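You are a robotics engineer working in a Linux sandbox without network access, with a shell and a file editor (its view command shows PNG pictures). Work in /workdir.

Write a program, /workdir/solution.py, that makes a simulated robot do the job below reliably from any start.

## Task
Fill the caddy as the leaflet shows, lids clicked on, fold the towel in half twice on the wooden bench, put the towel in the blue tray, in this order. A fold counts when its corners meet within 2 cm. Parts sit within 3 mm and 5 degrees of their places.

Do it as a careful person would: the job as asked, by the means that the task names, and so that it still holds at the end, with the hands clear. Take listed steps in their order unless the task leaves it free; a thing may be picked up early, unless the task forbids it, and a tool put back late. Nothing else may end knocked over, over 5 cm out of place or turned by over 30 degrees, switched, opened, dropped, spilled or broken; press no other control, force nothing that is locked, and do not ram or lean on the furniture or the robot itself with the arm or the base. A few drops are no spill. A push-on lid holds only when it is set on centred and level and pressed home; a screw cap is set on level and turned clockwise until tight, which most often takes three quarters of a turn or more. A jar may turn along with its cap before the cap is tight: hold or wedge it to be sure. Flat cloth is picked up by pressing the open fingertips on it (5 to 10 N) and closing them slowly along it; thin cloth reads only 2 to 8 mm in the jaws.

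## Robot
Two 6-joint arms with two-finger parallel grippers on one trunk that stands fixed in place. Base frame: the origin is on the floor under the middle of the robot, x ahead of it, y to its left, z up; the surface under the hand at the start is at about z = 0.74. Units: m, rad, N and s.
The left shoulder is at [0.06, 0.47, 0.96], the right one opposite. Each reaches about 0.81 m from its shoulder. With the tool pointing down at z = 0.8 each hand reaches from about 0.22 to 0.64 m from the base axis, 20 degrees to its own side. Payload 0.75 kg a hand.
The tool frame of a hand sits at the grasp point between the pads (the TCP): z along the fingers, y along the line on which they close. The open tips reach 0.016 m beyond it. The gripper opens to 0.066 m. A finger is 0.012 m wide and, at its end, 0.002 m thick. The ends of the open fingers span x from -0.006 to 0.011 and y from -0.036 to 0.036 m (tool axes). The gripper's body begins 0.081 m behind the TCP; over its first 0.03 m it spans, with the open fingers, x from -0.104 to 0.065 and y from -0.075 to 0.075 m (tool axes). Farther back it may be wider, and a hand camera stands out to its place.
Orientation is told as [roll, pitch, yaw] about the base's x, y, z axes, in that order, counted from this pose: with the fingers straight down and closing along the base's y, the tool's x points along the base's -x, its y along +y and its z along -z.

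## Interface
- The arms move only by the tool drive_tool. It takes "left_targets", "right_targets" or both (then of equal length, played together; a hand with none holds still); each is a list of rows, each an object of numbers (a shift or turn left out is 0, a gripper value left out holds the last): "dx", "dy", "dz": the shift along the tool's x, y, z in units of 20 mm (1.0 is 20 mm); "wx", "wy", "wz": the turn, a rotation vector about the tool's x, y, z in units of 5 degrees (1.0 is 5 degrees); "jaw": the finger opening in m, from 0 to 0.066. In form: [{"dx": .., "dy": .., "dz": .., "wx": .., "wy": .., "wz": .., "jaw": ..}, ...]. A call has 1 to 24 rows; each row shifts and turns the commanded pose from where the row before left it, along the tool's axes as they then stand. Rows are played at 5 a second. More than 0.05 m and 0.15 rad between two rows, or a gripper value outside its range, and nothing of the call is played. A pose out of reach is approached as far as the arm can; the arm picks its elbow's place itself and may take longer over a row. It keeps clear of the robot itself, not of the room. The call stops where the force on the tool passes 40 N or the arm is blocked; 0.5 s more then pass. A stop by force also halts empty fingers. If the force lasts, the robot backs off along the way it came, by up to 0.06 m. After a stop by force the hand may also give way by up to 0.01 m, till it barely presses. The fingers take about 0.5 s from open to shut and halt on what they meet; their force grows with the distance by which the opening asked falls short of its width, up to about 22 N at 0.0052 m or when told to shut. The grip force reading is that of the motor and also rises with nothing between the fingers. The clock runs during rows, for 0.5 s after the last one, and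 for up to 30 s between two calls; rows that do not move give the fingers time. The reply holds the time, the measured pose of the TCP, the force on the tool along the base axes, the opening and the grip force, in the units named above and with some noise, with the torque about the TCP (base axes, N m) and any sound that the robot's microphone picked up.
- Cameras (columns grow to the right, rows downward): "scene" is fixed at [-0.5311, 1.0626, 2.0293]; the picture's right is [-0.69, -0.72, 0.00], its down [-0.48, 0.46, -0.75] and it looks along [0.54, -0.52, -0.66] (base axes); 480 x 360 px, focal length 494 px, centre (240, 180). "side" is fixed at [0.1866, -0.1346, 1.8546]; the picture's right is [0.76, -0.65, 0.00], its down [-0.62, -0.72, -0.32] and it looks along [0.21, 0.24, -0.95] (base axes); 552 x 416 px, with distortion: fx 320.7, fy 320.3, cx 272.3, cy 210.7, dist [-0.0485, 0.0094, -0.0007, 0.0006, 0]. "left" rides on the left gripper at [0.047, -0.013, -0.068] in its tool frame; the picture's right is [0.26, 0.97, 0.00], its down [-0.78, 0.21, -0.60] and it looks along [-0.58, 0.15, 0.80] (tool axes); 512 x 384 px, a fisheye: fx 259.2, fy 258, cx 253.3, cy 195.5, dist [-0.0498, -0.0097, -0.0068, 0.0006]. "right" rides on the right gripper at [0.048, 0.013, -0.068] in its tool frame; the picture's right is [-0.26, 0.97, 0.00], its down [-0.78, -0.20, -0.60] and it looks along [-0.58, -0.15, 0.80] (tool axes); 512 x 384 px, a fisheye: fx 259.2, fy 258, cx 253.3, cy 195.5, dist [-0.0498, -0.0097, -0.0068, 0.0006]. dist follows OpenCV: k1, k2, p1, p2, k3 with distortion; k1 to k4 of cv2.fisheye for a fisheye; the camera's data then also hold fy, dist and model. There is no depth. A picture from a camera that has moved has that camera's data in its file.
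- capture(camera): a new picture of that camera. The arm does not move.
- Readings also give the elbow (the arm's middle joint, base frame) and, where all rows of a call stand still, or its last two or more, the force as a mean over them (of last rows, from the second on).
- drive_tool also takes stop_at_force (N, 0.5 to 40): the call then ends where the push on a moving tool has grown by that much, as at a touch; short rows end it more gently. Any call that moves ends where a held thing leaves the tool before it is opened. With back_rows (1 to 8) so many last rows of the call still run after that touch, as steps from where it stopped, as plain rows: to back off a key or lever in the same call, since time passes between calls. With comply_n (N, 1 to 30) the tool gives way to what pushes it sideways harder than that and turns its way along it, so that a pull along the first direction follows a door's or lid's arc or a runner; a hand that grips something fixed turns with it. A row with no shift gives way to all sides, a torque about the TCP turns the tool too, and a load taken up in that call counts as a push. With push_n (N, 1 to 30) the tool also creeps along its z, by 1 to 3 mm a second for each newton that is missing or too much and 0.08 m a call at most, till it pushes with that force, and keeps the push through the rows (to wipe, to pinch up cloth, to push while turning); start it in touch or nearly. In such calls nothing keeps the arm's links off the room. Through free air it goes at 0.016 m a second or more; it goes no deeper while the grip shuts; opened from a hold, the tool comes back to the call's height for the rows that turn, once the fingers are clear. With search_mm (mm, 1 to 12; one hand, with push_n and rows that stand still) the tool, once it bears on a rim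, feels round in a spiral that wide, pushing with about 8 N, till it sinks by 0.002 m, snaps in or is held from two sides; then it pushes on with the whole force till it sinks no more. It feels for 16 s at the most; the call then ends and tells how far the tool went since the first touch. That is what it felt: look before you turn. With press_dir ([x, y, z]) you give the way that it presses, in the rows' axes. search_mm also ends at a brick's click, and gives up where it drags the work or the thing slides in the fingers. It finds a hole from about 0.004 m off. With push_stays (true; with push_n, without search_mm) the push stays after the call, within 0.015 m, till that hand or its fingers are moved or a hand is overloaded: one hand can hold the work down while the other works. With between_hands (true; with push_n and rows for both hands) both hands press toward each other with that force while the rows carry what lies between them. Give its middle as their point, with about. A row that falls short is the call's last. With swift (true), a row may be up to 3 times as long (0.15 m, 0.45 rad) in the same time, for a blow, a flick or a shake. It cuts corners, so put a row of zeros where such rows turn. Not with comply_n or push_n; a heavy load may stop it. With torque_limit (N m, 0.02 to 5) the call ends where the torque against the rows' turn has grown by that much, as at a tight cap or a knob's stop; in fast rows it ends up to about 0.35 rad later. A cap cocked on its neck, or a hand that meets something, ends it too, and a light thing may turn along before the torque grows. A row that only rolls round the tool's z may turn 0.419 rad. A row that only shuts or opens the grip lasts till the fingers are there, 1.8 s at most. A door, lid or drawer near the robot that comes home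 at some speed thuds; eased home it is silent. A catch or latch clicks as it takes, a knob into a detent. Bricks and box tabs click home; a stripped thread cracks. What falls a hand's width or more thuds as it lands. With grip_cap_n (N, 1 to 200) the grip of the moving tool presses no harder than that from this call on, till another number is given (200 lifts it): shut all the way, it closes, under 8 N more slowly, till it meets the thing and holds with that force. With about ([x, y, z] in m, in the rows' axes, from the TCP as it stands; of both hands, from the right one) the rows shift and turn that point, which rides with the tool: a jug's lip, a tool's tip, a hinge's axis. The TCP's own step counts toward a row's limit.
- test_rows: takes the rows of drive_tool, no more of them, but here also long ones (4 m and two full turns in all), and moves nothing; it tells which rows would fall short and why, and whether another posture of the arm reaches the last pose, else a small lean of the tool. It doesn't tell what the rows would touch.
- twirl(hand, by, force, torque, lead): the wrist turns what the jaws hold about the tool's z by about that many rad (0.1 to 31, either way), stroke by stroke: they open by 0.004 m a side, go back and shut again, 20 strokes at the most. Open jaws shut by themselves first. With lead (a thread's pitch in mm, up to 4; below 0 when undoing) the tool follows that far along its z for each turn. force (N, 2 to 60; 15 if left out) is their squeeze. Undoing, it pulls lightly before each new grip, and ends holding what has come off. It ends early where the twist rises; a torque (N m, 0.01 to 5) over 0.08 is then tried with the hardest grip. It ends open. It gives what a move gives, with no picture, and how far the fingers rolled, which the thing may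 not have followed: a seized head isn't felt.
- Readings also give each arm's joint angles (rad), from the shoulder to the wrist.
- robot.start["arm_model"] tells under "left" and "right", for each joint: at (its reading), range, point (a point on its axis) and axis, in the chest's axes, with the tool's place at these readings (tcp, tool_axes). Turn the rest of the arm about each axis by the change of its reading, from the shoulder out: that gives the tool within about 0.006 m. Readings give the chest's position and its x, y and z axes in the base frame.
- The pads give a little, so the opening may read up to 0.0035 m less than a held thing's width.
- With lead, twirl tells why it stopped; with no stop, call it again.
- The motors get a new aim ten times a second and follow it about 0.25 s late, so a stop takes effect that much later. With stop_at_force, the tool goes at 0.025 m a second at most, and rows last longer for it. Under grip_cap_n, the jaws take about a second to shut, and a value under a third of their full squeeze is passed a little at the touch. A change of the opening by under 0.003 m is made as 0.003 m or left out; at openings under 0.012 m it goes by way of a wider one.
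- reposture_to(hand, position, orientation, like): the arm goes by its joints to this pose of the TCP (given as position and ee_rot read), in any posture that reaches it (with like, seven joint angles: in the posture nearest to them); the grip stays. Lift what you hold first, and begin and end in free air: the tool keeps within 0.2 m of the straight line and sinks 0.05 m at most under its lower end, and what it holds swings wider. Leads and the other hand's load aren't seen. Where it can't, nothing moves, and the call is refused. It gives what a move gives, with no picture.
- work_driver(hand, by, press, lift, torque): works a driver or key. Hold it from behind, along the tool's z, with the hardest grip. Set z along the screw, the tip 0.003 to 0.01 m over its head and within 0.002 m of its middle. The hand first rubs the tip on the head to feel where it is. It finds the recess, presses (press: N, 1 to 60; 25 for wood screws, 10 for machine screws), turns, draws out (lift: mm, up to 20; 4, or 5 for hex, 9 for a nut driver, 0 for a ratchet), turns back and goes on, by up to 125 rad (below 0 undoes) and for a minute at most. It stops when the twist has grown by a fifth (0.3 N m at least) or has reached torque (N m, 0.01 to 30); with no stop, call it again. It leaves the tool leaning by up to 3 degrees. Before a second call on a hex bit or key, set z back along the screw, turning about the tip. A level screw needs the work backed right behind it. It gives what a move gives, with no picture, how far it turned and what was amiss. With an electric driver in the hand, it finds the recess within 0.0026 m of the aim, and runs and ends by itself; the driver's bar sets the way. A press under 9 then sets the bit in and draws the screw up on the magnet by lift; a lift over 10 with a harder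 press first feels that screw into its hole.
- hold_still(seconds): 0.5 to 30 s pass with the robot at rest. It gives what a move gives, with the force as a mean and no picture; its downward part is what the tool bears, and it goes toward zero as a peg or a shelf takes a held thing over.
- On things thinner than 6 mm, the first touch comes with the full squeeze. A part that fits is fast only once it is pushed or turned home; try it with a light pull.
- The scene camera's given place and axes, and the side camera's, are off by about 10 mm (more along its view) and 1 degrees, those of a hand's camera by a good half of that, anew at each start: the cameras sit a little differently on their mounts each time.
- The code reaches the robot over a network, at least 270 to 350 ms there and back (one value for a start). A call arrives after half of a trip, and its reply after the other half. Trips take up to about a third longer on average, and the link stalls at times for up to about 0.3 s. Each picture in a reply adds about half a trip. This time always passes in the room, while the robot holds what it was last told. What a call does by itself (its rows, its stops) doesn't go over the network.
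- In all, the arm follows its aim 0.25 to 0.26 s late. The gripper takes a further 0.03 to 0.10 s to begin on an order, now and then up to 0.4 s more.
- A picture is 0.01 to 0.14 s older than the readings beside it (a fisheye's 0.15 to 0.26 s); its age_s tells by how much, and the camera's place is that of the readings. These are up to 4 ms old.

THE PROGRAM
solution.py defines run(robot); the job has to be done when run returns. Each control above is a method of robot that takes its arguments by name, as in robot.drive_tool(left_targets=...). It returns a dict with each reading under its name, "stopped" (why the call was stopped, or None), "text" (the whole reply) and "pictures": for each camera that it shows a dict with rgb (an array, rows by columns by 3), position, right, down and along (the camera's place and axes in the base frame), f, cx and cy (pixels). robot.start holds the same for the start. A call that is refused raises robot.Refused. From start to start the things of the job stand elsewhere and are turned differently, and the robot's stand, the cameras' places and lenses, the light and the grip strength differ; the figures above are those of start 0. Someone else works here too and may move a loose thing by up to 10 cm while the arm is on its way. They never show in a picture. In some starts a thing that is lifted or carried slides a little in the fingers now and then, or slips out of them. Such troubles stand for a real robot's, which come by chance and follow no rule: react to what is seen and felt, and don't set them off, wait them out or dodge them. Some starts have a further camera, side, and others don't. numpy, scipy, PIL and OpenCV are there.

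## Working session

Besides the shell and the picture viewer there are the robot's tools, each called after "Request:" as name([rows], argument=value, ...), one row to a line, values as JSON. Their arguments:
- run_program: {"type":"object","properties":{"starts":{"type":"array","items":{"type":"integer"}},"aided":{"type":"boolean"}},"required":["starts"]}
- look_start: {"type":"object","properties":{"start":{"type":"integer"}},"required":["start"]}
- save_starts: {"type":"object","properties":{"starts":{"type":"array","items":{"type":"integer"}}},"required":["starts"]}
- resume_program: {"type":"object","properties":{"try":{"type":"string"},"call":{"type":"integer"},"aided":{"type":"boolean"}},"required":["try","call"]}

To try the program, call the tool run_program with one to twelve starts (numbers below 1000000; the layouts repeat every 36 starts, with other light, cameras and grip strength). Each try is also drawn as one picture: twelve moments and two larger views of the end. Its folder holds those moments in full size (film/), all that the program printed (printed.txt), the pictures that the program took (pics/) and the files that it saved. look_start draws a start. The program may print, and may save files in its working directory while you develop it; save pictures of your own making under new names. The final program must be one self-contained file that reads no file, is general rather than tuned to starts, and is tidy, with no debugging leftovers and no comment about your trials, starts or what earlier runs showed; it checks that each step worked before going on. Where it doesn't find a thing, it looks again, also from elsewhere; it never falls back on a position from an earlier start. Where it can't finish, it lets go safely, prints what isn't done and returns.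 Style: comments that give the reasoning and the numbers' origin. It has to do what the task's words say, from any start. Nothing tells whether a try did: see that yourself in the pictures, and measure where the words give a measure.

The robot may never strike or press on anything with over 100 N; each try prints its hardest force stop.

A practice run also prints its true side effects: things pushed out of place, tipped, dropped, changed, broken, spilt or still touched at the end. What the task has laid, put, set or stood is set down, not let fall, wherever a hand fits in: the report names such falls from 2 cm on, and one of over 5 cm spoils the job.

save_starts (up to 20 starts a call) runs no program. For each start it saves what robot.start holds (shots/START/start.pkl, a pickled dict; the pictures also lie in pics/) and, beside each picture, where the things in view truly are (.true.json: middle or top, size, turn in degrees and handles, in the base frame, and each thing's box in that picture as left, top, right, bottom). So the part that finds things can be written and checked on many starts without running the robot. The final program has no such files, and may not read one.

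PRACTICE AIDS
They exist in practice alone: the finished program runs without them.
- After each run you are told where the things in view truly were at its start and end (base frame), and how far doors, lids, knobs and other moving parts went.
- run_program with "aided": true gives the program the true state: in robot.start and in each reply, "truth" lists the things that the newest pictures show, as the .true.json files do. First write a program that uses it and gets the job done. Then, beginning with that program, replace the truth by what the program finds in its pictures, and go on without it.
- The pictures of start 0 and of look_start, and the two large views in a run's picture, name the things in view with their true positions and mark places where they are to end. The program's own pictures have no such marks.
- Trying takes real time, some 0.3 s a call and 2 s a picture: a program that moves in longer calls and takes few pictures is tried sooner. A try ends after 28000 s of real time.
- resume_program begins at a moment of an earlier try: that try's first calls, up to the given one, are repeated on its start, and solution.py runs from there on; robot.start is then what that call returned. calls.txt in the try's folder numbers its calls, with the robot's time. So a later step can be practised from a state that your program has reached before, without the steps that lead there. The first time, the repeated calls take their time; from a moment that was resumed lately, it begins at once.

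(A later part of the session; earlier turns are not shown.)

```bash
cd /workdir; ls -la . src dev; cat src/a_base.py
```

```text
.:
total 44
drwxr-xr-x  9 agent agent 4096 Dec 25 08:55 .
drwxr-xr-x 22 root  root  4096 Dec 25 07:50 ..
drwxr-xr-x  3 agent agent 4096 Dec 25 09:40 dev
drwxr-xr-x  2 agent agent 4096 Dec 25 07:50 pics
drwxr-xr-x 39 agent agent 4096 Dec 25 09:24 runs
drwxr-xr-x 38 agent agent 4096 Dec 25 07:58 shots
-rw-r--r--  1 agent agent 3648 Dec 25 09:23 solution.py
drwxr-xr-x  2 agent agent 4096 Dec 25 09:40 src
drwxr-xr-x  3 agent agent 4096 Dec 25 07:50 start0
-rw-r--r--  1 agent agent  785 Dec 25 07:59 tab.py
drwxr-xr-x  2 agent agent 4096 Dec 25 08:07 view

dev:
total 276
drwxr-xr-x 3 agent agent  4096 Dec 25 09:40 .
drwxr-xr-x 9 agent agent  4096 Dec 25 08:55 ..
drwxr-xr-x 2 agent agent  4096 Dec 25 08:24 __pycache__
-rw-r--r-- 1 agent agent  4878 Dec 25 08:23 aid.py
-rw-r--r-- 1 agent agent   645 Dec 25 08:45 c1.py
-rw-r--r-- 1 agent agent  3341 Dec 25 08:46 c2.py
-rw-r--r-- 1 agent agent  2347 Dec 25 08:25 cal_0.pkl
-rw-r--r-- 1 agent agent  2347 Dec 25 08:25 cal_108.pkl
-rw-r--r-- 1 agent agent  2347 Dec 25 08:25 cal_36.pkl
-rw-r--r-- 1 agent agent  2347 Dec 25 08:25 cal_72.pkl
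-rw-r--r-- 1 agent agent  3020 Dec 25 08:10 cam.py
-rw-r--r-- 1 agent agent 11955 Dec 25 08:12 cams005.pkl
-rw-r--r-- 1 agent agent  6577 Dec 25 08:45 cams_start.pkl
-rw-r--r-- 1 agent agent   865 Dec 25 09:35 cl.py
-rw-r--r-- 1 agent agent   764 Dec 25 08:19 f1.py
-rw-r--r-- 1 agent agent  4116 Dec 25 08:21 f2.py
-rw-r--r-- 1 agent agent  4688 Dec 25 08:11 fit0.py
-rw-r--r-- 1 agent agent  1055 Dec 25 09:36 g1.py
-rw-r--r-- 1 agent agent  1129 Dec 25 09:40 g2.py
-rw-r--r-- 1 agent agent  1475 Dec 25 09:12 h1.py
-rw-r--r-- 1 agent agent   623 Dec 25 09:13 h2.py
-rw-r--r-- 1 agent agent   920 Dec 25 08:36 k1.py
-rw-r--r-- 1 agent agent   858 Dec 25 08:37 k2.py
-rw-r--r-- 1 agent agent 71860 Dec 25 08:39 k3.pkl
-rw-r--r-- 1 agent agent  1146 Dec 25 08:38 k3.py
-rw-r--r-- 1 agent agent  1433 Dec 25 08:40 k4.py
-rw-r--r-- 1 agent agent   904 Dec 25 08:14 kin.py
-rw-r--r-- 1 agent agent  3594 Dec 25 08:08 lib0.py
-rw-r--r-- 1 agent agent  1105 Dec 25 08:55 m1.py
-rwxr-xr-x 1 agent agent   590 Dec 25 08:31 o.sh
-rw-r--r-- 1 agent agent   681 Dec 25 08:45 p1.py
-rw-r--r-- 1 agent agent  1195 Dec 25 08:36 plot.py
-rw-r--r-- 1 agent agent   923 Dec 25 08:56 rp.py
-rw-r--r-- 1 agent agent  1127 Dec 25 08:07 sheet.py
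-rw-r--r-- 1 agent agent   194 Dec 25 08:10 t1.py
-rw-r--r-- 1 agent agent   257 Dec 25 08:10 t2.py
-rw-r--r-- 1 agent agent  1209 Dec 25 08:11 t3.py
-rw-r--r-- 1 agent agent  3278 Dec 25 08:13 t4.py
-rw-r--r-- 1 agent agent   871 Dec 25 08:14 t5.py
-rw-r--r-- 1 agent agent   601 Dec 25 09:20 v1.py
-rw-r--r-- 1 agent agent   341 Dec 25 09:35 v2.py
-rw-r--r-- 1 agent agent   468 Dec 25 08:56 w1.py
-rw-r--r-- 1 agent agent   947 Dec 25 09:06 w2.py
-rw-r--r-- 1 agent agent   316 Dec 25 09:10 w3.py
-rw-r--r-- 1 agent agent   739 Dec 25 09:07 w4.py
-rw-r--r-- 1 agent agent  2821 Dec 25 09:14 x.py

src:
total 48
drwxr-xr-x 2 agent agent  4096 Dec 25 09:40 .
drwxr-xr-x 9 agent agent  4096 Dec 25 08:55 ..
-rw-r--r-- 1 agent agent 19310 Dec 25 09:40 a_base.py
-rw-r--r-- 1 agent agent  5267 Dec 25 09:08 b_calib.py
-rw-r--r-- 1 agent agent  4493 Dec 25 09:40 e_clothsee.py
-rw-r--r-- 1 agent agent  2889 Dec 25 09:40 f_cloth.py
import math

import cv2
import numpy as np
from scipy.optimize import least_squares
from scipy.spatial.transform import Rotation

DEG = math.pi / 180
UP = np.array([0.0, 0.0, 1.0])
BENCH_Z = 0.74
OPEN = 0.066    # widest opening of the jaws
TIP = 0.016     # the fingertips reach this far beyond the TCP
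TOOL_DOWN = np.diag([-1.0, 1.0, -1.0])
SIDE = {'left': 1, 'right': -1}


class Trouble(Exception):
    """A step cannot be finished; the text says why."""


# ---------------------------------------------------------------- geometry

def turn(vector):
    return cv2.Rodrigues(np.array(vector, float))[0]


def turns(vectors):
    return Rotation.from_rotvec(vectors).as_matrix()


def turn_of(matrix):
    return Rotation.from_matrix(matrix).as_rotvec()


def about_z(angle):
    return turn(UP * angle)


def along(angle):
    return np.array([math.cos(angle), math.sin(angle), 0.0])


def angle_of(vector):
    return math.atan2(vector[1], vector[0])


def wrap(angle, period=2 * math.pi):
    return (angle + period / 2) % period - period / 2


def unit(vector):
    return vector / (np.linalg.norm(vector, axis=-1, keepdims=True) + 1e-12)


def at_height(point, z):
    return np.array([point[0], point[1], z])


def tool_axes(yaw=0.0, lean=0.0, towards=None):
    """Fingers down and turned by yaw, then leaned so that they point towards that bearing."""
    towards = yaw if towards is None else towards
    return turn(np.cross(along(towards), UP) * lean) @ about_z(yaw) @ TOOL_DOWN


def between(first, last, count, jaw):
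    """So many rows (position, axes, jaw) that lead evenly from one pose to the other."""
    twist = turn_of(last[1] @ first[1].T)
    return [(first[0] + (last[0] - first[0]) * t, turn(twist * t) @ first[1], jaw)
            for t in np.arange(1, count + 1) / count]


class Camera:
    """A hand camera (OpenCV's fisheye model) at a place."""

    def __init__(self, lens, position, axes):
        self.lens, self.position, self.axes = lens, position, axes
        self.focal = np.array([lens['f'], lens['fy']])
        self.centre = np.array([lens['cx'], lens['cy']])

    def moved(self, shift=0.0, twist=(0.0, 0.0, 0.0)):
        return Camera(self.lens, self.position + shift, turn(twist) @ self.axes)

    def _stretch(self, angle):
        square, k = np.minimum(angle, 1.35) ** 2, self.lens['dist']   # the series fails past 1.35 rad
        return 1 + square * (k[0] + square * (k[1] + square * (k[2] + square * k[3])))

    def project(self, points):
        local = (points - self.position) @ self.axes
        radius = np.hypot(local[..., 0], local[..., 1]) + 1e-12
        angle = np.arctan2(radius, local[..., 2])
        return local[..., :2] * (angle * self._stretch(angle) / radius)[..., None] * self.focal + self.centre

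    def rays(self, pixels):
        flat = (np.asarray(pixels, float) - self.centre) / self.focal
        angle = radius = np.linalg.norm(flat, axis=-1, keepdims=True) + 1e-12
        for _ in range(10):
            angle = radius / self._stretch(angle)
        return np.concatenate([flat * np.sin(angle) / radius, np.cos(angle)], -1) @ self.axes.T

    def on_plane(self, pixels, z=BENCH_Z):
        rays = self.rays(pixels)
        return self.position + rays * (z - self.position[2]) / np.minimum(rays[..., 2:], -1e-3)


def sample(image, pixels, border=cv2.BORDER_REPLICATE):
    """The image's values at these pixel places (any array of them), interpolated."""
    flat = np.asarray(pixels, np.float32).reshape(-1, 2)
    count = len(flat)
    rows = np.resize(flat, (count // 1000 + 1, 1000, 2))    # remap takes under 32767 a side
    values = cv2.remap(image, rows, None, cv2.INTER_LINEAR, borderMode=border)
    return values.reshape(-1, *image.shape[2:])[:count].reshape(pixels.shape[:-1] + image.shape[2:])


def fill_hull(mask, pixels, value=1):
    corners = np.round(np.clip(pixels, -3000, 3000) * 8).astype(np.int32).reshape(-1, 2)
    cv2.fillConvexPoly(mask, cv2.convexHull(corners), value, shift=3)


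def grow(mask, pixels):
    """The mask widened by so many pixels, or narrowed if the number is negative."""
    disc = cv2.getStructuringElement(cv2.MORPH_ELLIPSE, (2 * abs(pixels) + 1,) * 2)
    return (cv2.dilate if pixels > 0 else cv2.erode)(mask.astype(np.uint8), disc) > 0


# ---------------------------------------------------------------- the gripper as its own camera sees it

def finger_edges():
    """Points and directions along the outline of the open fingers' ends, and each one's side."""
    corners = np.array([[[8.61, 1, 16], [14.67, 14.03, -14]],       # mm, tool axes, from the pad's face;
                        [[8.61, 0, 16], [-1.31, 0, 16]],            # measured in the hand cameras' pictures
                        [[-1.31, 0, 16], [-11.78, 2.75, -14]]]) / 1000 + [0, OPEN / 2, 0]
    steps = np.linspace(0.15, 0.85, 9)[:, None]
    points = np.vstack([a + (b - a) * steps for a, b in corners])
    ways = np.repeat(unit(corners[:, 1] - corners[:, 0]) * [[-1], [1], [1]], len(steps), 0)
    mirror = [1, -1, 1]
    return np.vstack([points * mirror, points]), np.vstack([ways * mirror, ways]), np.repeat([-1, 1], len(points))


def find_mount(picture, side):
    """The camera's true place on the gripper (tool axes), from the black fingers' outline."""
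    axes = np.array([[0.256 * side, 0.967, 0], [-0.776, 0.205 * side, -0.596], [-0.576, 0.153 * side, 0.803]]).T
    told = Camera(picture, np.array([0.0475, -0.0126 * side, -0.0685]), Rotation.from_matrix(axes).as_matrix())
    light = cv2.GaussianBlur(picture['rgb'].astype(np.float32), (0, 0), 0.7).max(-1)
    points, ways, sides = finger_edges()

    def outline(x):
        camera = told.moved(x[:3], x[3:])
        pixels = camera.project(points)
        tangent = unit(camera.project(points + ways * 1e-3) - pixels)
        return pixels, tangent[:, ::-1] * [-1, 1] * sides[:, None]

    # Mounts are off by 5 mm or so, which is many pixels at this range: search a grid first.
    grid = np.mgrid[-20:21:2, -20:21:2, -24:25:3].reshape(3, -1).T / 1000
    normals = outline(np.zeros(6))[1][::2]
    pixels = told.project(points[::2] - grid[:, None])
    soft = np.log(cv2.GaussianBlur(light, (0, 0), 1.5) + 15)
    contrast = sample(soft, pixels + 4 * normals) - sample(soft, pixels - 4 * normals)
    x = np.r_[grid[np.argmax(contrast.sum(1))], 0, 0, 0]
    for span in (8, 4, 2):
        pixels, normals = outline(x)
        steps = np.arange(-span - 1.5, span + 1.51, 0.25)
        profile = sample(light, pixels[:, None] + normals[:, None] * steps[:, None])
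        rise = (profile[:, 6:] - profile[:, :-6]) / (profile[:, :-6] + 60) ** 0.3
        found = pixels + normals * steps[3:-3][np.argmax(rise, 1), None]
        x = least_squares(lambda x: np.r_[((outline(x)[0] - found) * normals).sum(1), x[:3] * 43, x[3:] * 250],
                          x, loss='soft_l1', x_scale=1e-3).x
    return told.moved(x[:3], x[3:])


# Sections through a finger from its tip back: z, x from and to, y from and to (mm, from the pad's face).
FINGER = np.array([[16, -1.5, 8.7, 0, 1.5], [-14, -12, 14.8, 2, 14.2], [-42, -21, 25, 5, 29], [-70, -30, 27, 8, 40]])


def finger_sections(opening):
    """Corners of the sections of both fingers (finger, section, corner, xyz) in tool axes."""
    one = np.array([[[x, y + opening * 500, z] for x in (x0, x1) for y in (y0, y1)] for z, x0, x1, y0, y1 in FINGER])
    return np.array([one, one * [1, -1, 1]]) / 1000


def hidden_pixels(mount, opening, shape):
    """Where a hand camera sees its own fingers, or nothing as the lens's circle ends."""
    mask = np.zeros(shape, np.uint8)
    for finger in finger_sections(opening):
        for a, b in zip(finger, finger[1:]):
            for t in (0, 0.25, 0.5, 0.75):
                fill_hull(mask, mount.project(np.vstack([a + (b - a) * t, a + (b - a) * (t + 0.25)])))
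    rows, columns = np.indices(shape)
    return (mask > 0) | (np.hypot(columns - mount.centre[0], rows - mount.centre[1]) > 0.96 * mount.focal[0])


# ---------------------------------------------------------------- the arms

# Friction holds a joint until its command is this far ahead (measured by stepping to and fro).
PLAY = np.array([0.27, 0.40, 0.45, 0.10, 0.05, 0.30]) * DEG
STIFFNESS = np.array([250, 250, 227, 100, 70, 70])    # N m per rad, measured by pressing on the bench
WRIST_REACH = 0.585     # the wrist gets 0.606 m from the shoulder; the rest is kept for droop and control


def camera_place(picture):
    axes = np.array([picture['right'], picture['down'], picture['along']]).T
    return np.array(picture['position']), Rotation.from_matrix(axes).as_matrix()


class Arm:
    """One arm: its kinematics, its last readings and what is known about their error."""

    def __init__(self, name, start):
        self.name, self.side = name, SIDE[name]
        self.shoulder = np.array([0.06, 0.47 * self.side, 0.96])
        model = start['arm_model'][name]
        self.real = [i for i, axis in enumerate(model['axis']) if np.linalg.norm(axis) > 0.5]   # one is a dummy
        self.joint_axes, self.joint_points, self.zero, self.limits = (
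            np.array(model[key], float)[self.real] for key in ('axis', 'point', 'at', 'range'))
        chest = np.array(start['chest position'])
        self.joint_points += chest
        self.tool = np.array(model['tcp']) + chest, Rotation.from_matrix(np.array(model['tool_axes']).T).as_matrix()
        self.hand_length = np.linalg.norm(np.cross(self.tool[0] - self.joint_points[4], self.joint_axes[4]))
        self.mount = find_mount(start['pictures'][name], self.side)
        self.wrist_error = np.zeros(3)
        self.wood = WOOD
        self.read(start)
        position, axes = camera_place(start['pictures'][name])
        self.from_camera = axes.T @ (self.reading[0] - position), axes.T @ self.reading[1]
        self.jaw, self.droop = OPEN, np.zeros(6)
        self.halt()
        self.command = self.reading[0], TOOL_DOWN    # the hands start out told to point straight down

    def read(self, reply):
        def value(key):
            return np.array(reply[f'{self.name}_{key}'], float)
        self.reading = value('position'), Rotation.from_euler('xyz', value('ee_rot')).as_matrix() @ TOOL_DOWN
        self.joints, self.force = value('joint angles')[self.real], value('contact_force')
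        self.opening = float(value('opening'))

    def read_camera(self, picture):
        """A picture tells the newest pose; the arm creeps on for a moment after a move."""
        position, axes = camera_place(picture)
        self.reading = position + axes @ self.from_camera[0], axes @ self.from_camera[1]

    def forward(self, joints):
        """The tool's position, axes and Jacobian at these joint angles."""
        axes, shift, spins, pivots = np.eye(3), np.zeros(3), [], []
        for axis, point, angle in zip(self.joint_axes, self.joint_points, joints - self.zero):
            spins.append(axes @ axis)
            pivots.append(axes @ point + shift)
            step = turn(axis * angle)
            shift, axes = shift + axes @ (point - step @ point), axes @ step
        position = axes @ self.tool[0] + shift
        return position, axes @ self.tool[1], np.vstack([np.cross(spins, position - pivots).T, np.array(spins).T])

    def inverse(self, position, axes, joints):
        """Joint angles near the given ones for this pose, and whether they reach it."""
        for _ in range(30):
            here, facing, jacobian = self.forward(joints)
            error = np.r_[position - here, turn_of(axes @ facing.T)]
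            if np.abs(error).max() < 2e-5:
                return joints, True
            step = np.linalg.solve(jacobian.T @ jacobian + 1e-5 * np.eye(6), jacobian.T @ error)
            joints = joints + step / max(1.0, np.abs(step).max() / 0.4)
        return joints, False

    def wrist_axes(self, joints):
        return self.forward(joints)[2][3:, 3:].T

    def skew(self, joints):
        """The turn from the read to the true tool axes. It acts like offsets of the three wrist joints."""
        first, second, third = map(turn, self.wrist_axes(joints) * self.wrist_error[:, None])
        return first @ second @ third

    @property
    def position(self):
        return self.reading[0]

    @property
    def axes(self):
        return self.skew(self.joints) @ self.reading[1]

    def solve(self, position, axes, joints):
        """The joint readings at which the tool truly has this pose, and whether the arm gets there."""
        for _ in range(2):
            joints, reached = self.inverse(position, self.skew(joints).T @ axes, joints)
        return joints, reached

    def stretch(self, position, axes):
        """How far from the shoulder the wrist is in this true pose."""
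        skew = about_z(angle_of(position - self.shoulder) - angle_of(self.position - self.shoulder))
        skew = skew @ self.skew(self.joints) @ skew.T
        return np.linalg.norm(position - skew.T @ axes[:, 2] * self.hand_length - self.shoulder)

    def leaned(self, position, axes, way, least=0.0):
        """These axes, with the fingers leaned along that way just enough to reach the position."""
        for lean in np.arange(least, 60 * DEG, DEG):
            leaning = turn(np.cross(way, UP) * lean) @ axes
            if self.stretch(position, leaning) <= WRIST_REACH:
                break
        return leaning

    def row(self, position, axes, jaw, push=0.0):
        """The drive_tool row to this true pose, pressing down with so many newtons.

        The command leads each joint by its friction, its droop and what it gives under the push.
        """
        joints, _ = self.solve(position, axes, self.aim)
        self.lead = np.clip(self.lead + 20 * (joints - self.aim), -PLAY, PLAY)
        jacobian = self.forward(joints)[2]
        extra = jacobian @ (self.lead + self.droop - push * jacobian[2] / STIFFNESS)
        command = position + extra[:3], turn(extra[3:]) @ self.skew(joints).T @ axes
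        shift = self.command[1].T @ (command[0] - self.command[0]) / 0.02
        twist = turn_of(self.command[1].T @ command[1]) / (5 * DEG)
        self.command, self.aim, self.goal, self.jaw = command, joints, (position, axes), jaw
        return dict(zip(('dx', 'dy', 'dz', 'wx', 'wy', 'wz', 'jaw'), map(float, (*shift, *twist, jaw))))

    def learn_droop(self):
        """In free air, whatever the joints miss their aim by is droop."""
        joints, _ = self.inverse(*self.reading, self.joints)
        self.droop = np.clip(self.droop + self.aim - joints, -3 * DEG, 3 * DEG)
        self.aim = joints

    def halt(self):
        """After a stop the robot takes the measured pose as its command."""
        self.command, self.goal, self.lead = self.reading, (self.position, self.axes), np.zeros(6)
        self.aim, _ = self.inverse(*self.reading, self.joints)

    def path(self, *poses, step=0.035, jaw=None, rest=1):
        """Rows (position, axes, jaw) straight on through these poses; axes of None stay as they are."""
        position, axes = self.goal
        rows = []
        for target, facing in poses:
            twist = np.zeros(3) if facing is None else turn_of(facing @ axes.T)
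            count = max(1, math.ceil(np.linalg.norm(target - position) / step), math.ceil(np.linalg.norm(twist) / 0.11))
            rows += between((position, axes), (target, turn(twist) @ axes), count, self.jaw if jaw is None else jaw)
            position, axes, _ = rows[-1]
        return rows + rows[-1:] * rest


# ---------------------------------------------------------------- pictures

# Colours are kept as log(R/G), log(B/G) and mean log brightness. Taken relative to the bench's wood,
# they don't depend on the light or on the camera's colour cast.
WOOD = np.array([0.19, -0.39, 4.94])


class View:
    """A hand camera's picture with the arm's state at that moment."""

    def __init__(self, arm, picture):
        self.arm, self.joints, self.reading, self.opening = arm, arm.joints, arm.reading, arm.opening
        self.rgb = picture['rgb']
        self.hidden = hidden_pixels(arm.mount, arm.opening, self.rgb.shape[:2])
        self.place(arm.axes)
        logs = np.log(cv2.GaussianBlur(self.rgb.astype(np.float32), (0, 0), 0.8) + 8)
        colours = np.dstack([logs[..., 0] - logs[..., 1], logs[..., 2] - logs[..., 1], logs.mean(-1)])
        self.wood = arm.wood
        for width in (1.5, 1.0, 0.7):
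            near = colours[(np.abs(colours - self.wood) < np.array([0.09, 0.15, 0.45]) * width).all(-1) & ~self.hidden]
            if len(near) > 3000:
                self.wood = np.median(near, 0)
        self.tint = (colours - self.wood).astype(np.float32)

    def place(self, axes):
        self.axes = axes
        mount = self.arm.mount
        self.camera = Camera(mount.lens, self.reading[0] + axes @ mount.position, axes @ mount.axes)

    def is_wood(self):
        red, blue, light = np.moveaxis(self.tint, -1, 0)
        return (np.abs(red) < 0.085) & (np.abs(blue) < 0.17) & (np.abs(light) < 0.6) & ~self.hidden

    def at(self, points, image):
        """What this image of the view holds where these points show; 0 where they cannot be seen."""
        image = np.where(self.hidden if image.ndim == 2 else self.hidden[..., None], 0, image).astype(np.float32)
        return sample(image, self.camera.project(points), cv2.BORDER_CONSTANT)


# ---------------------------------------------------------------- the robot

class Rig:
    """The robot's controls, in true poses."""

    def __init__(self, robot):
        self.robot = robot
        self.left, self.right = self.arms = [Arm(name, robot.start) for name in SIDE]
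        self.text = ''

    def call(self, control, **arguments):
        reply = getattr(self.robot, control)(**arguments)
        for arm in self.arms:
            arm.read(reply)
        self.text += reply['text']
        return reply

    def play(self, paths, free=True, **options):
        """Plays the arms' paths together. False if the robot stopped short."""
        self.text = ''
        length = max(map(len, paths.values()))
        for first in range(0, length, 24):
            rows = {f'{arm.name}_targets': [arm.row(*path[min(i, len(path) - 1)])
                                            for i in range(first, min(first + 24, length))]
                    for arm, path in paths.items()}
            if self.call('drive_tool', **rows, **options)['stopped'] or 'out of reach' in self.text:
                for arm in paths:
                    arm.halt()
                return False
        if free:
            for arm in paths:
                arm.learn_droop()
        return True

    def move(self, arm, *poses, step=0.035, jaw=None, rest=1, **options):
        return self.play({arm: arm.path(*poses, step=step, jaw=jaw, rest=rest)}, **options)

    def grip(self, arms, openings):
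        """Works the fingers through these openings while the arms stay as they are."""
        self.text = ''
        for arm in arms:
            arm.jaw = float(openings[-1])
        self.call('drive_tool', **{f'{arm.name}_targets': [{'jaw': float(jaw)} for jaw in openings] for arm in arms})

    def look(self, arm):
        picture = self.robot.capture(camera=arm.name)['pictures'][arm.name]
        arm.read_camera(picture)
        return View(arm, picture)
```

```bash
cd /workdir; cat src/b_calib.py src/e_clothsee.py src/f_cloth.py
```

```text
# ---------------------------------------------------------------- calibration on the bench's edges

# The bench top measures 0.68 by 1.30 m and stands square to the robot, its middle within 0.1 m of the place below.
BENCH_HALF = np.array([0.34, 0.65, 0])
BENCH_MIDDLE = np.array([0.56, 0.03, BENCH_Z])
OUTWARD = np.array([[-1.0, 0, 0], [0, 1, 0], [0, -1, 0]])    # its back edge lies in shadow


def bench_edges(view):
    """For each edge of the bench that the view shows: its outward way and pixels along it."""
    wood = grow(grow(view.is_wood(), -2), 2)
    inner = np.argwhere(grow(wood, -2))[::23, ::-1]
    rim = np.argwhere(wood & ~grow(wood, -1) & ~grow(view.hidden, 4))[:, ::-1]
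    rim = rim[(rim > 5).all(1) & (rim < np.array(wood.shape[::-1]) - 6).all(1)]
    rim, inner = (pixels[view.camera.rays(pixels)[:, 2] < -0.3] for pixels in (rim, inner))
    rim_rays, inner_rays, places = view.camera.rays(rim), view.camera.rays(inner), view.camera.on_plane(rim)
    slack = 0.11 + 0.4 * np.linalg.norm(places - view.camera.position, axis=1) ** 2   # 6 degrees, seen aslant
    smooth = cv2.GaussianBlur(view.rgb.astype(np.float32), (0, 0), 0.8)
    pick = np.random.default_rng(0)
    for outward in OUTWARD:
        near = np.flatnonzero(np.abs((places - BENCH_MIDDLE) @ outward - BENCH_HALF @ np.abs(outward)) < slack)
        if len(near) < 60:
            continue
        # A straight edge and the camera span a plane. Try those through pairs of rim pixels: the bench's
        # edge runs about the right way, has many rim pixels on it and next to no wood beyond it.
        normals = unit(np.cross(*rim_rays[pick.choice(near, (2, 800))]))
        normals *= np.sign(normals @ outward)[:, None]
        square = unit(normals * [1, 1, 0]) @ outward > math.cos(16 * DEG)
        on = np.abs(normals @ rim_rays[near].T) < 0.005
        score = on.sum(1) * square * ((normals @ inner_rays.T > 0.01).mean(1) < 0.01)
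        if score.max() < 60:
            continue
        chosen = near[on[np.argmax(score)]]
        chosen = chosen[np.argsort(places[chosen] @ np.cross(outward, UP))]
        chosen = chosen[np.linspace(0, len(chosen) - 1, 16).astype(int)]
        # The mask ends a little early, as colours blur: go on to the steepest change.
        across = unit(view.camera.project(view.camera.position + rim_rays[chosen] + normals[np.argmax(score)] * 0.01)
                      - rim[chosen])
        steps = np.arange(-2, 4.6, 0.25)
        profile = sample(smooth, rim[chosen, None] + across[:, None] * steps[:, None])
        change = np.linalg.norm(profile[:, 4:] - profile[:, :-4], axis=-1)
        yield outward, rim[chosen] + across * steps[2:-2][np.argmax(change, 1), None]


def calibrate(views):
    """Finds each arm's wrist error from views of the bench's edges. Returns the bench's middle."""
    arms = list(dict.fromkeys(view.arm for view in views))
    whose = [arms.index(view.arm) for view in views]
    seen = [(i, outward, ray) for i, view in enumerate(views)
            for outward, pixels in bench_edges(view) for ray in view.arm.mount.rays(pixels)]
    index, outward, rays = (np.array(column) for column in zip(*seen))
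    spins = np.array([view.arm.wrist_axes(view.joints) for view in views])
    positions, readings = (np.array([view.reading[k] for view in views]) for k in (0, 1))
    mounts = np.array([view.arm.mount.position for view in views])
    size = 2 + 6 * len(arms)

    # The unknowns count in their expected sizes: the bench's place 0.1 m, wrist offsets 3 degrees,
    # the mount's turn 0.5 degrees, and a single view's own error 0.6 degrees and 2 mm.
    def unpack(x):
        per_arm, per_view = x[2:size].reshape(-1, 6), x[size:].reshape(-1, 6)
        return (BENCH_MIDDLE + np.r_[x[:2], 0] * 0.1, per_arm[:, :3] * 3 * DEG, per_arm[:, 3:] * 0.5 * DEG,
                per_view[:, :3] * 0.6 * DEG, per_view[:, 3:] * 0.002)

    def tool_turns(wrists, strays):
        first, second, third = (turns(spins[:, k] * wrists[whose, k, None]) for k in range(3))
        return turns(strays) @ first @ second @ third @ readings

    def residuals(x):
        middle, wrists, twists, strays, shifts = unpack(x)
        axes = tool_turns(wrists, strays)
        eyes = (positions + shifts + np.einsum('nij,nj->ni', axes, mounts))[index]
        gap = ((middle - eyes) * outward).sum(1) + np.abs(outward) @ BENCH_HALF
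        normals = unit(outward * (eyes[:, 2:] - BENCH_Z) + UP * gap[:, None])
        miss = np.einsum('nij,nj,ni->n', (axes @ turns(twists)[whose])[index], rays, normals) / 0.004
        return np.r_[x, miss / (1 + (miss / limit) ** 2) ** 0.45]

    x = np.zeros(size + 6 * len(views))
    for limit in (30, 6, 2):    # pixels; ever less weight for what lies far off
        x = least_squares(residuals, x, method='lm', ftol=1e-3).x
    middle, wrists, twists, strays, _ = unpack(x)
    for arm, wrist, twist in zip(arms, wrists, twists):
        arm.wrist_error, arm.mount = wrist, arm.mount.moved(twist=twist)
        arm.wood = np.median([view.wood for view in views if view.arm is arm], 0)
    for view, axes in zip(views, tool_turns(wrists, strays)):
        view.place(axes)
    calibrate.debug = x[size:].reshape(-1, 6), residuals(x)[len(x):], index, outward, twists
    return middle


# ---------------------------------------------------------------- seeing the towel and the tray

TOWEL = np.array([0.32, 0.46])      # spread out, along x and y
TRAY = np.array([0.286, 0.216])     # outside of its rim
TRAY_RIM, TRAY_FLOOR = 0.77, 0.745


class Patch:
    """A level rectangle: its middle, the bearing of its first side, and its size."""

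    def __init__(self, middle, bearing, size):
        self.middle, self.bearing, self.size = middle, bearing, np.array(size)
        self.ways = np.array([along(bearing), along(bearing + 90 * DEG)])

    def grid(self, step):
        first, second = (np.arange(-round(side / step / 2), round(side / step / 2) + 1) * step for side in self.size)
        return self.middle + first[:, None, None] * self.ways[0] + second[:, None] * self.ways[1]


def tray_evidence(view):
    """1 where the view shows the tray's blue, -1 elsewhere."""
    return np.where((view.tint[..., 0] < -0.36) & (view.tint[..., 1] > 0.6), 1.0, -1.0)


def cloth_evidence(view):
    """1 where the view shows cloth, whose white and red are both bluer than wood; -1 on wood or the tray."""
    red, blue, light = np.moveaxis(view.tint, -1, 0)
    evidence = np.where(light > -1.1, np.clip((blue - 0.17) / 0.1, -1, 1), 0)
    return np.where(tray_evidence(view) > 0, -1, evidence)


def find_patch(views, evidence, guess, slack, swing):
    """The rectangle near the guess that is best filled with the evidence and best framed by its lack."""
    step, frame = 0.003, 5
    images = [evidence(view) for view in views]
    inner = tuple(np.round(guess.size[::-1] / step).astype(int) // 2 * 2 + 1)
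    outer = tuple(side + 2 * frame for side in inner)
    best = None
    for bearing in guess.bearing + np.arange(-swing, swing + 1e-6, 1.5 * DEG):
        points = Patch(guess.middle, bearing, guess.size + 2 * (slack + frame * step)).grid(step)
        votes = np.clip(sum(view.at(points, image) for view, image in zip(views, images)), -1, 1)
        inside, whole = (cv2.boxFilter(votes, -1, box, normalize=False, borderType=cv2.BORDER_CONSTANT)
                         for box in (inner, outer))
        filled = inside / np.prod(inner)
        score = filled - 0.5 * (whole - inside) / (np.prod(outer) - np.prod(inner))
        cell = np.unravel_index(np.argmax(score), score.shape)
        if best is None or score[cell] > best[0]:
            best = score[cell], filled[cell], Patch(points[cell], bearing, guess.size)
    return best[2] if best[1] > 0.45 else None


def cloth_end(view, point, way, expected, slack=0.035):
    """How far the cloth reaches from the point along that way; None unless its edge shows against the ground."""
    reach = np.arange(expected - slack, expected + slack, 0.001)
    points = point + reach[:, None, None] * way + np.linspace(-0.012, 0.012, 9)[:, None] * np.cross(UP, way)
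    profile = view.at(points, cloth_evidence(view)).mean(1)
    drop = np.convolve(profile, np.repeat([-1, 1], 8) / 16, 'valid')     # over 8 mm on either side
    if drop.max() < 0.6:
        return None
    return reach[np.argmax(drop) + 8] - 0.0005


def halfway(view, point, way, length):
    """The point moved along that way to halfway between the cloth's two edges; None if neither shows."""
    ahead, behind = (cloth_end(view, point, sign * way, length / 2) for sign in (1, -1))
    shifts = [sign * (end - length / 2) for sign, end in ((1, ahead), (-1, behind)) if end is not None]
    return point + way * np.mean(shifts) if shifts else None


def same_spot(far_view, point, near_view):
    """Where the near view shows the bit of cloth that the far view shows at this point, by its checks.

    The checks repeat every 40 mm, so the search stays within 16 mm.
    """
    span, size = 16, 0.11
    pattern = []
    for view, side in ((far_view, size), (near_view, size + span / 500)):
        points = Patch(point, 0.0, (side, side)).grid(0.001)
        cloth = view.at(points, cloth_evidence(view)) > 0.5
        if cloth.mean() < 0.15:
            return None
        red = np.minimum(view.at(points, view.tint[..., 0]), 0.35)
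        pattern.append(np.where(cloth, red - red[cloth].mean(), 0).astype(np.float32))
    match = cv2.matchTemplate(pattern[1], pattern[0], cv2.TM_CCORR_NORMED)
    cell = np.array(np.unravel_index(np.argmax(match), match.shape))
    same_spot.debug = match.max(), cell - span
    if match.max() < 0.25 or np.abs(cell - span).max() == span:
        return None
    return point + np.r_[cell - span, 0] / 1000


# ---------------------------------------------------------------- handling the towel

PINCH = 0.042       # opening for a pinch: the pleat is then deep enough to hold
CLOTH_PUSH = 9.0    # newtons on the fingertips
AHEAD = np.array([1.0, 0.0, 0.0])


def pinch(rig, places, width=PINCH, push=CLOTH_PUSH):
    """Presses the open fingertips on the cloth and shuts them slowly. places: arm -> (tips' point, axes)."""
    arms = list(places)

    def above(arm, height):
        point, axes = places[arm]
        return at_height(point, BENCH_Z + height) - axes[:, 2] * TIP, axes

    for height, step in ((0.02, 0.015), (0.016, 0.01)):
        rig.play({arm: arm.path(above(arm, height), step=step, jaw=width) for arm in arms})
    for arm in places: show(rig,arm,'above')
    rig.play({arm: arm.path(above(arm, 0), step=0.005, rest=0) + [(*above(arm, 0), width, push / 2)] * 2
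              for arm in arms}, free=False)
    # The cloth's thickness and the height's error are now in the reading: push on from there.
    poses = {arm: (at_height(arm.goal[0], arm.position[2]), arm.goal[1]) for arm in arms}
    rig.play({arm: [(*poses[arm], width, push)] for arm in arms}, free=False)
    for arm in places: show(rig,arm,'pressed')
    rig.grip(arms, [*np.linspace(width, 0, 12), 0, 0])
    for arm in places: show(rig,arm,'shut')
    return rig.play({arm: [(*poses[arm], 0, push / 2)] + arm.path((poses[arm][0] + UP * 0.02, None), step=0.007)
                     for arm in arms})


def lay_down(rig, ends, hanging, floor, way=AHEAD, run=0.09):
    """Lays hanging cloth flat by drawing it against that way. ends: arm -> (where the tips end, upright axes).

    The hem first meets the ground at a shallow angle, so that every layer trails the same way;
    then the hands sink no faster than they draw, which keeps the cloth from piling up.
    """
    def poses(arm, stops):
        end, axes = ends[arm]
        result = []
        for back, height, least in stops:
            tips = at_height(end + way * back, floor + height)
            leaning = arm.leaned(tips + UP * TIP, axes, way, least * DEG)
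            result.append((tips - leaning[:, 2] * TIP, leaning))
        return result

    start = [(hanging - 0.03 + run, hanging + 0.03, 0)]
    rig.play({arm: arm.path(*poses(arm, start), step=0.015, rest=6) for arm in ends})
    towel(rig,'ready')
    stops = [(hanging - 0.03, hanging - 0.025, 0), (0.05, 0.045, 10), (0, 0.012, 25)]
    paths = {arm: [] for arm in ends}
    for stop, count in zip(stops, (8, 11, 5)):
        for arm in ends:
            first = paths[arm][-1][:2] if paths[arm] else arm.goal
            paths[arm] += between(first, poses(arm, [stop])[0], count, 0.0)
    rig.play(paths)
    towel(rig,'laid')
    rig.grip(ends, [0.024] * 3)
    rig.play({arm: arm.path((arm.goal[0] - arm.goal[1][:, 2] * 0.05, None), step=0.012, rest=0) for arm in ends})
```

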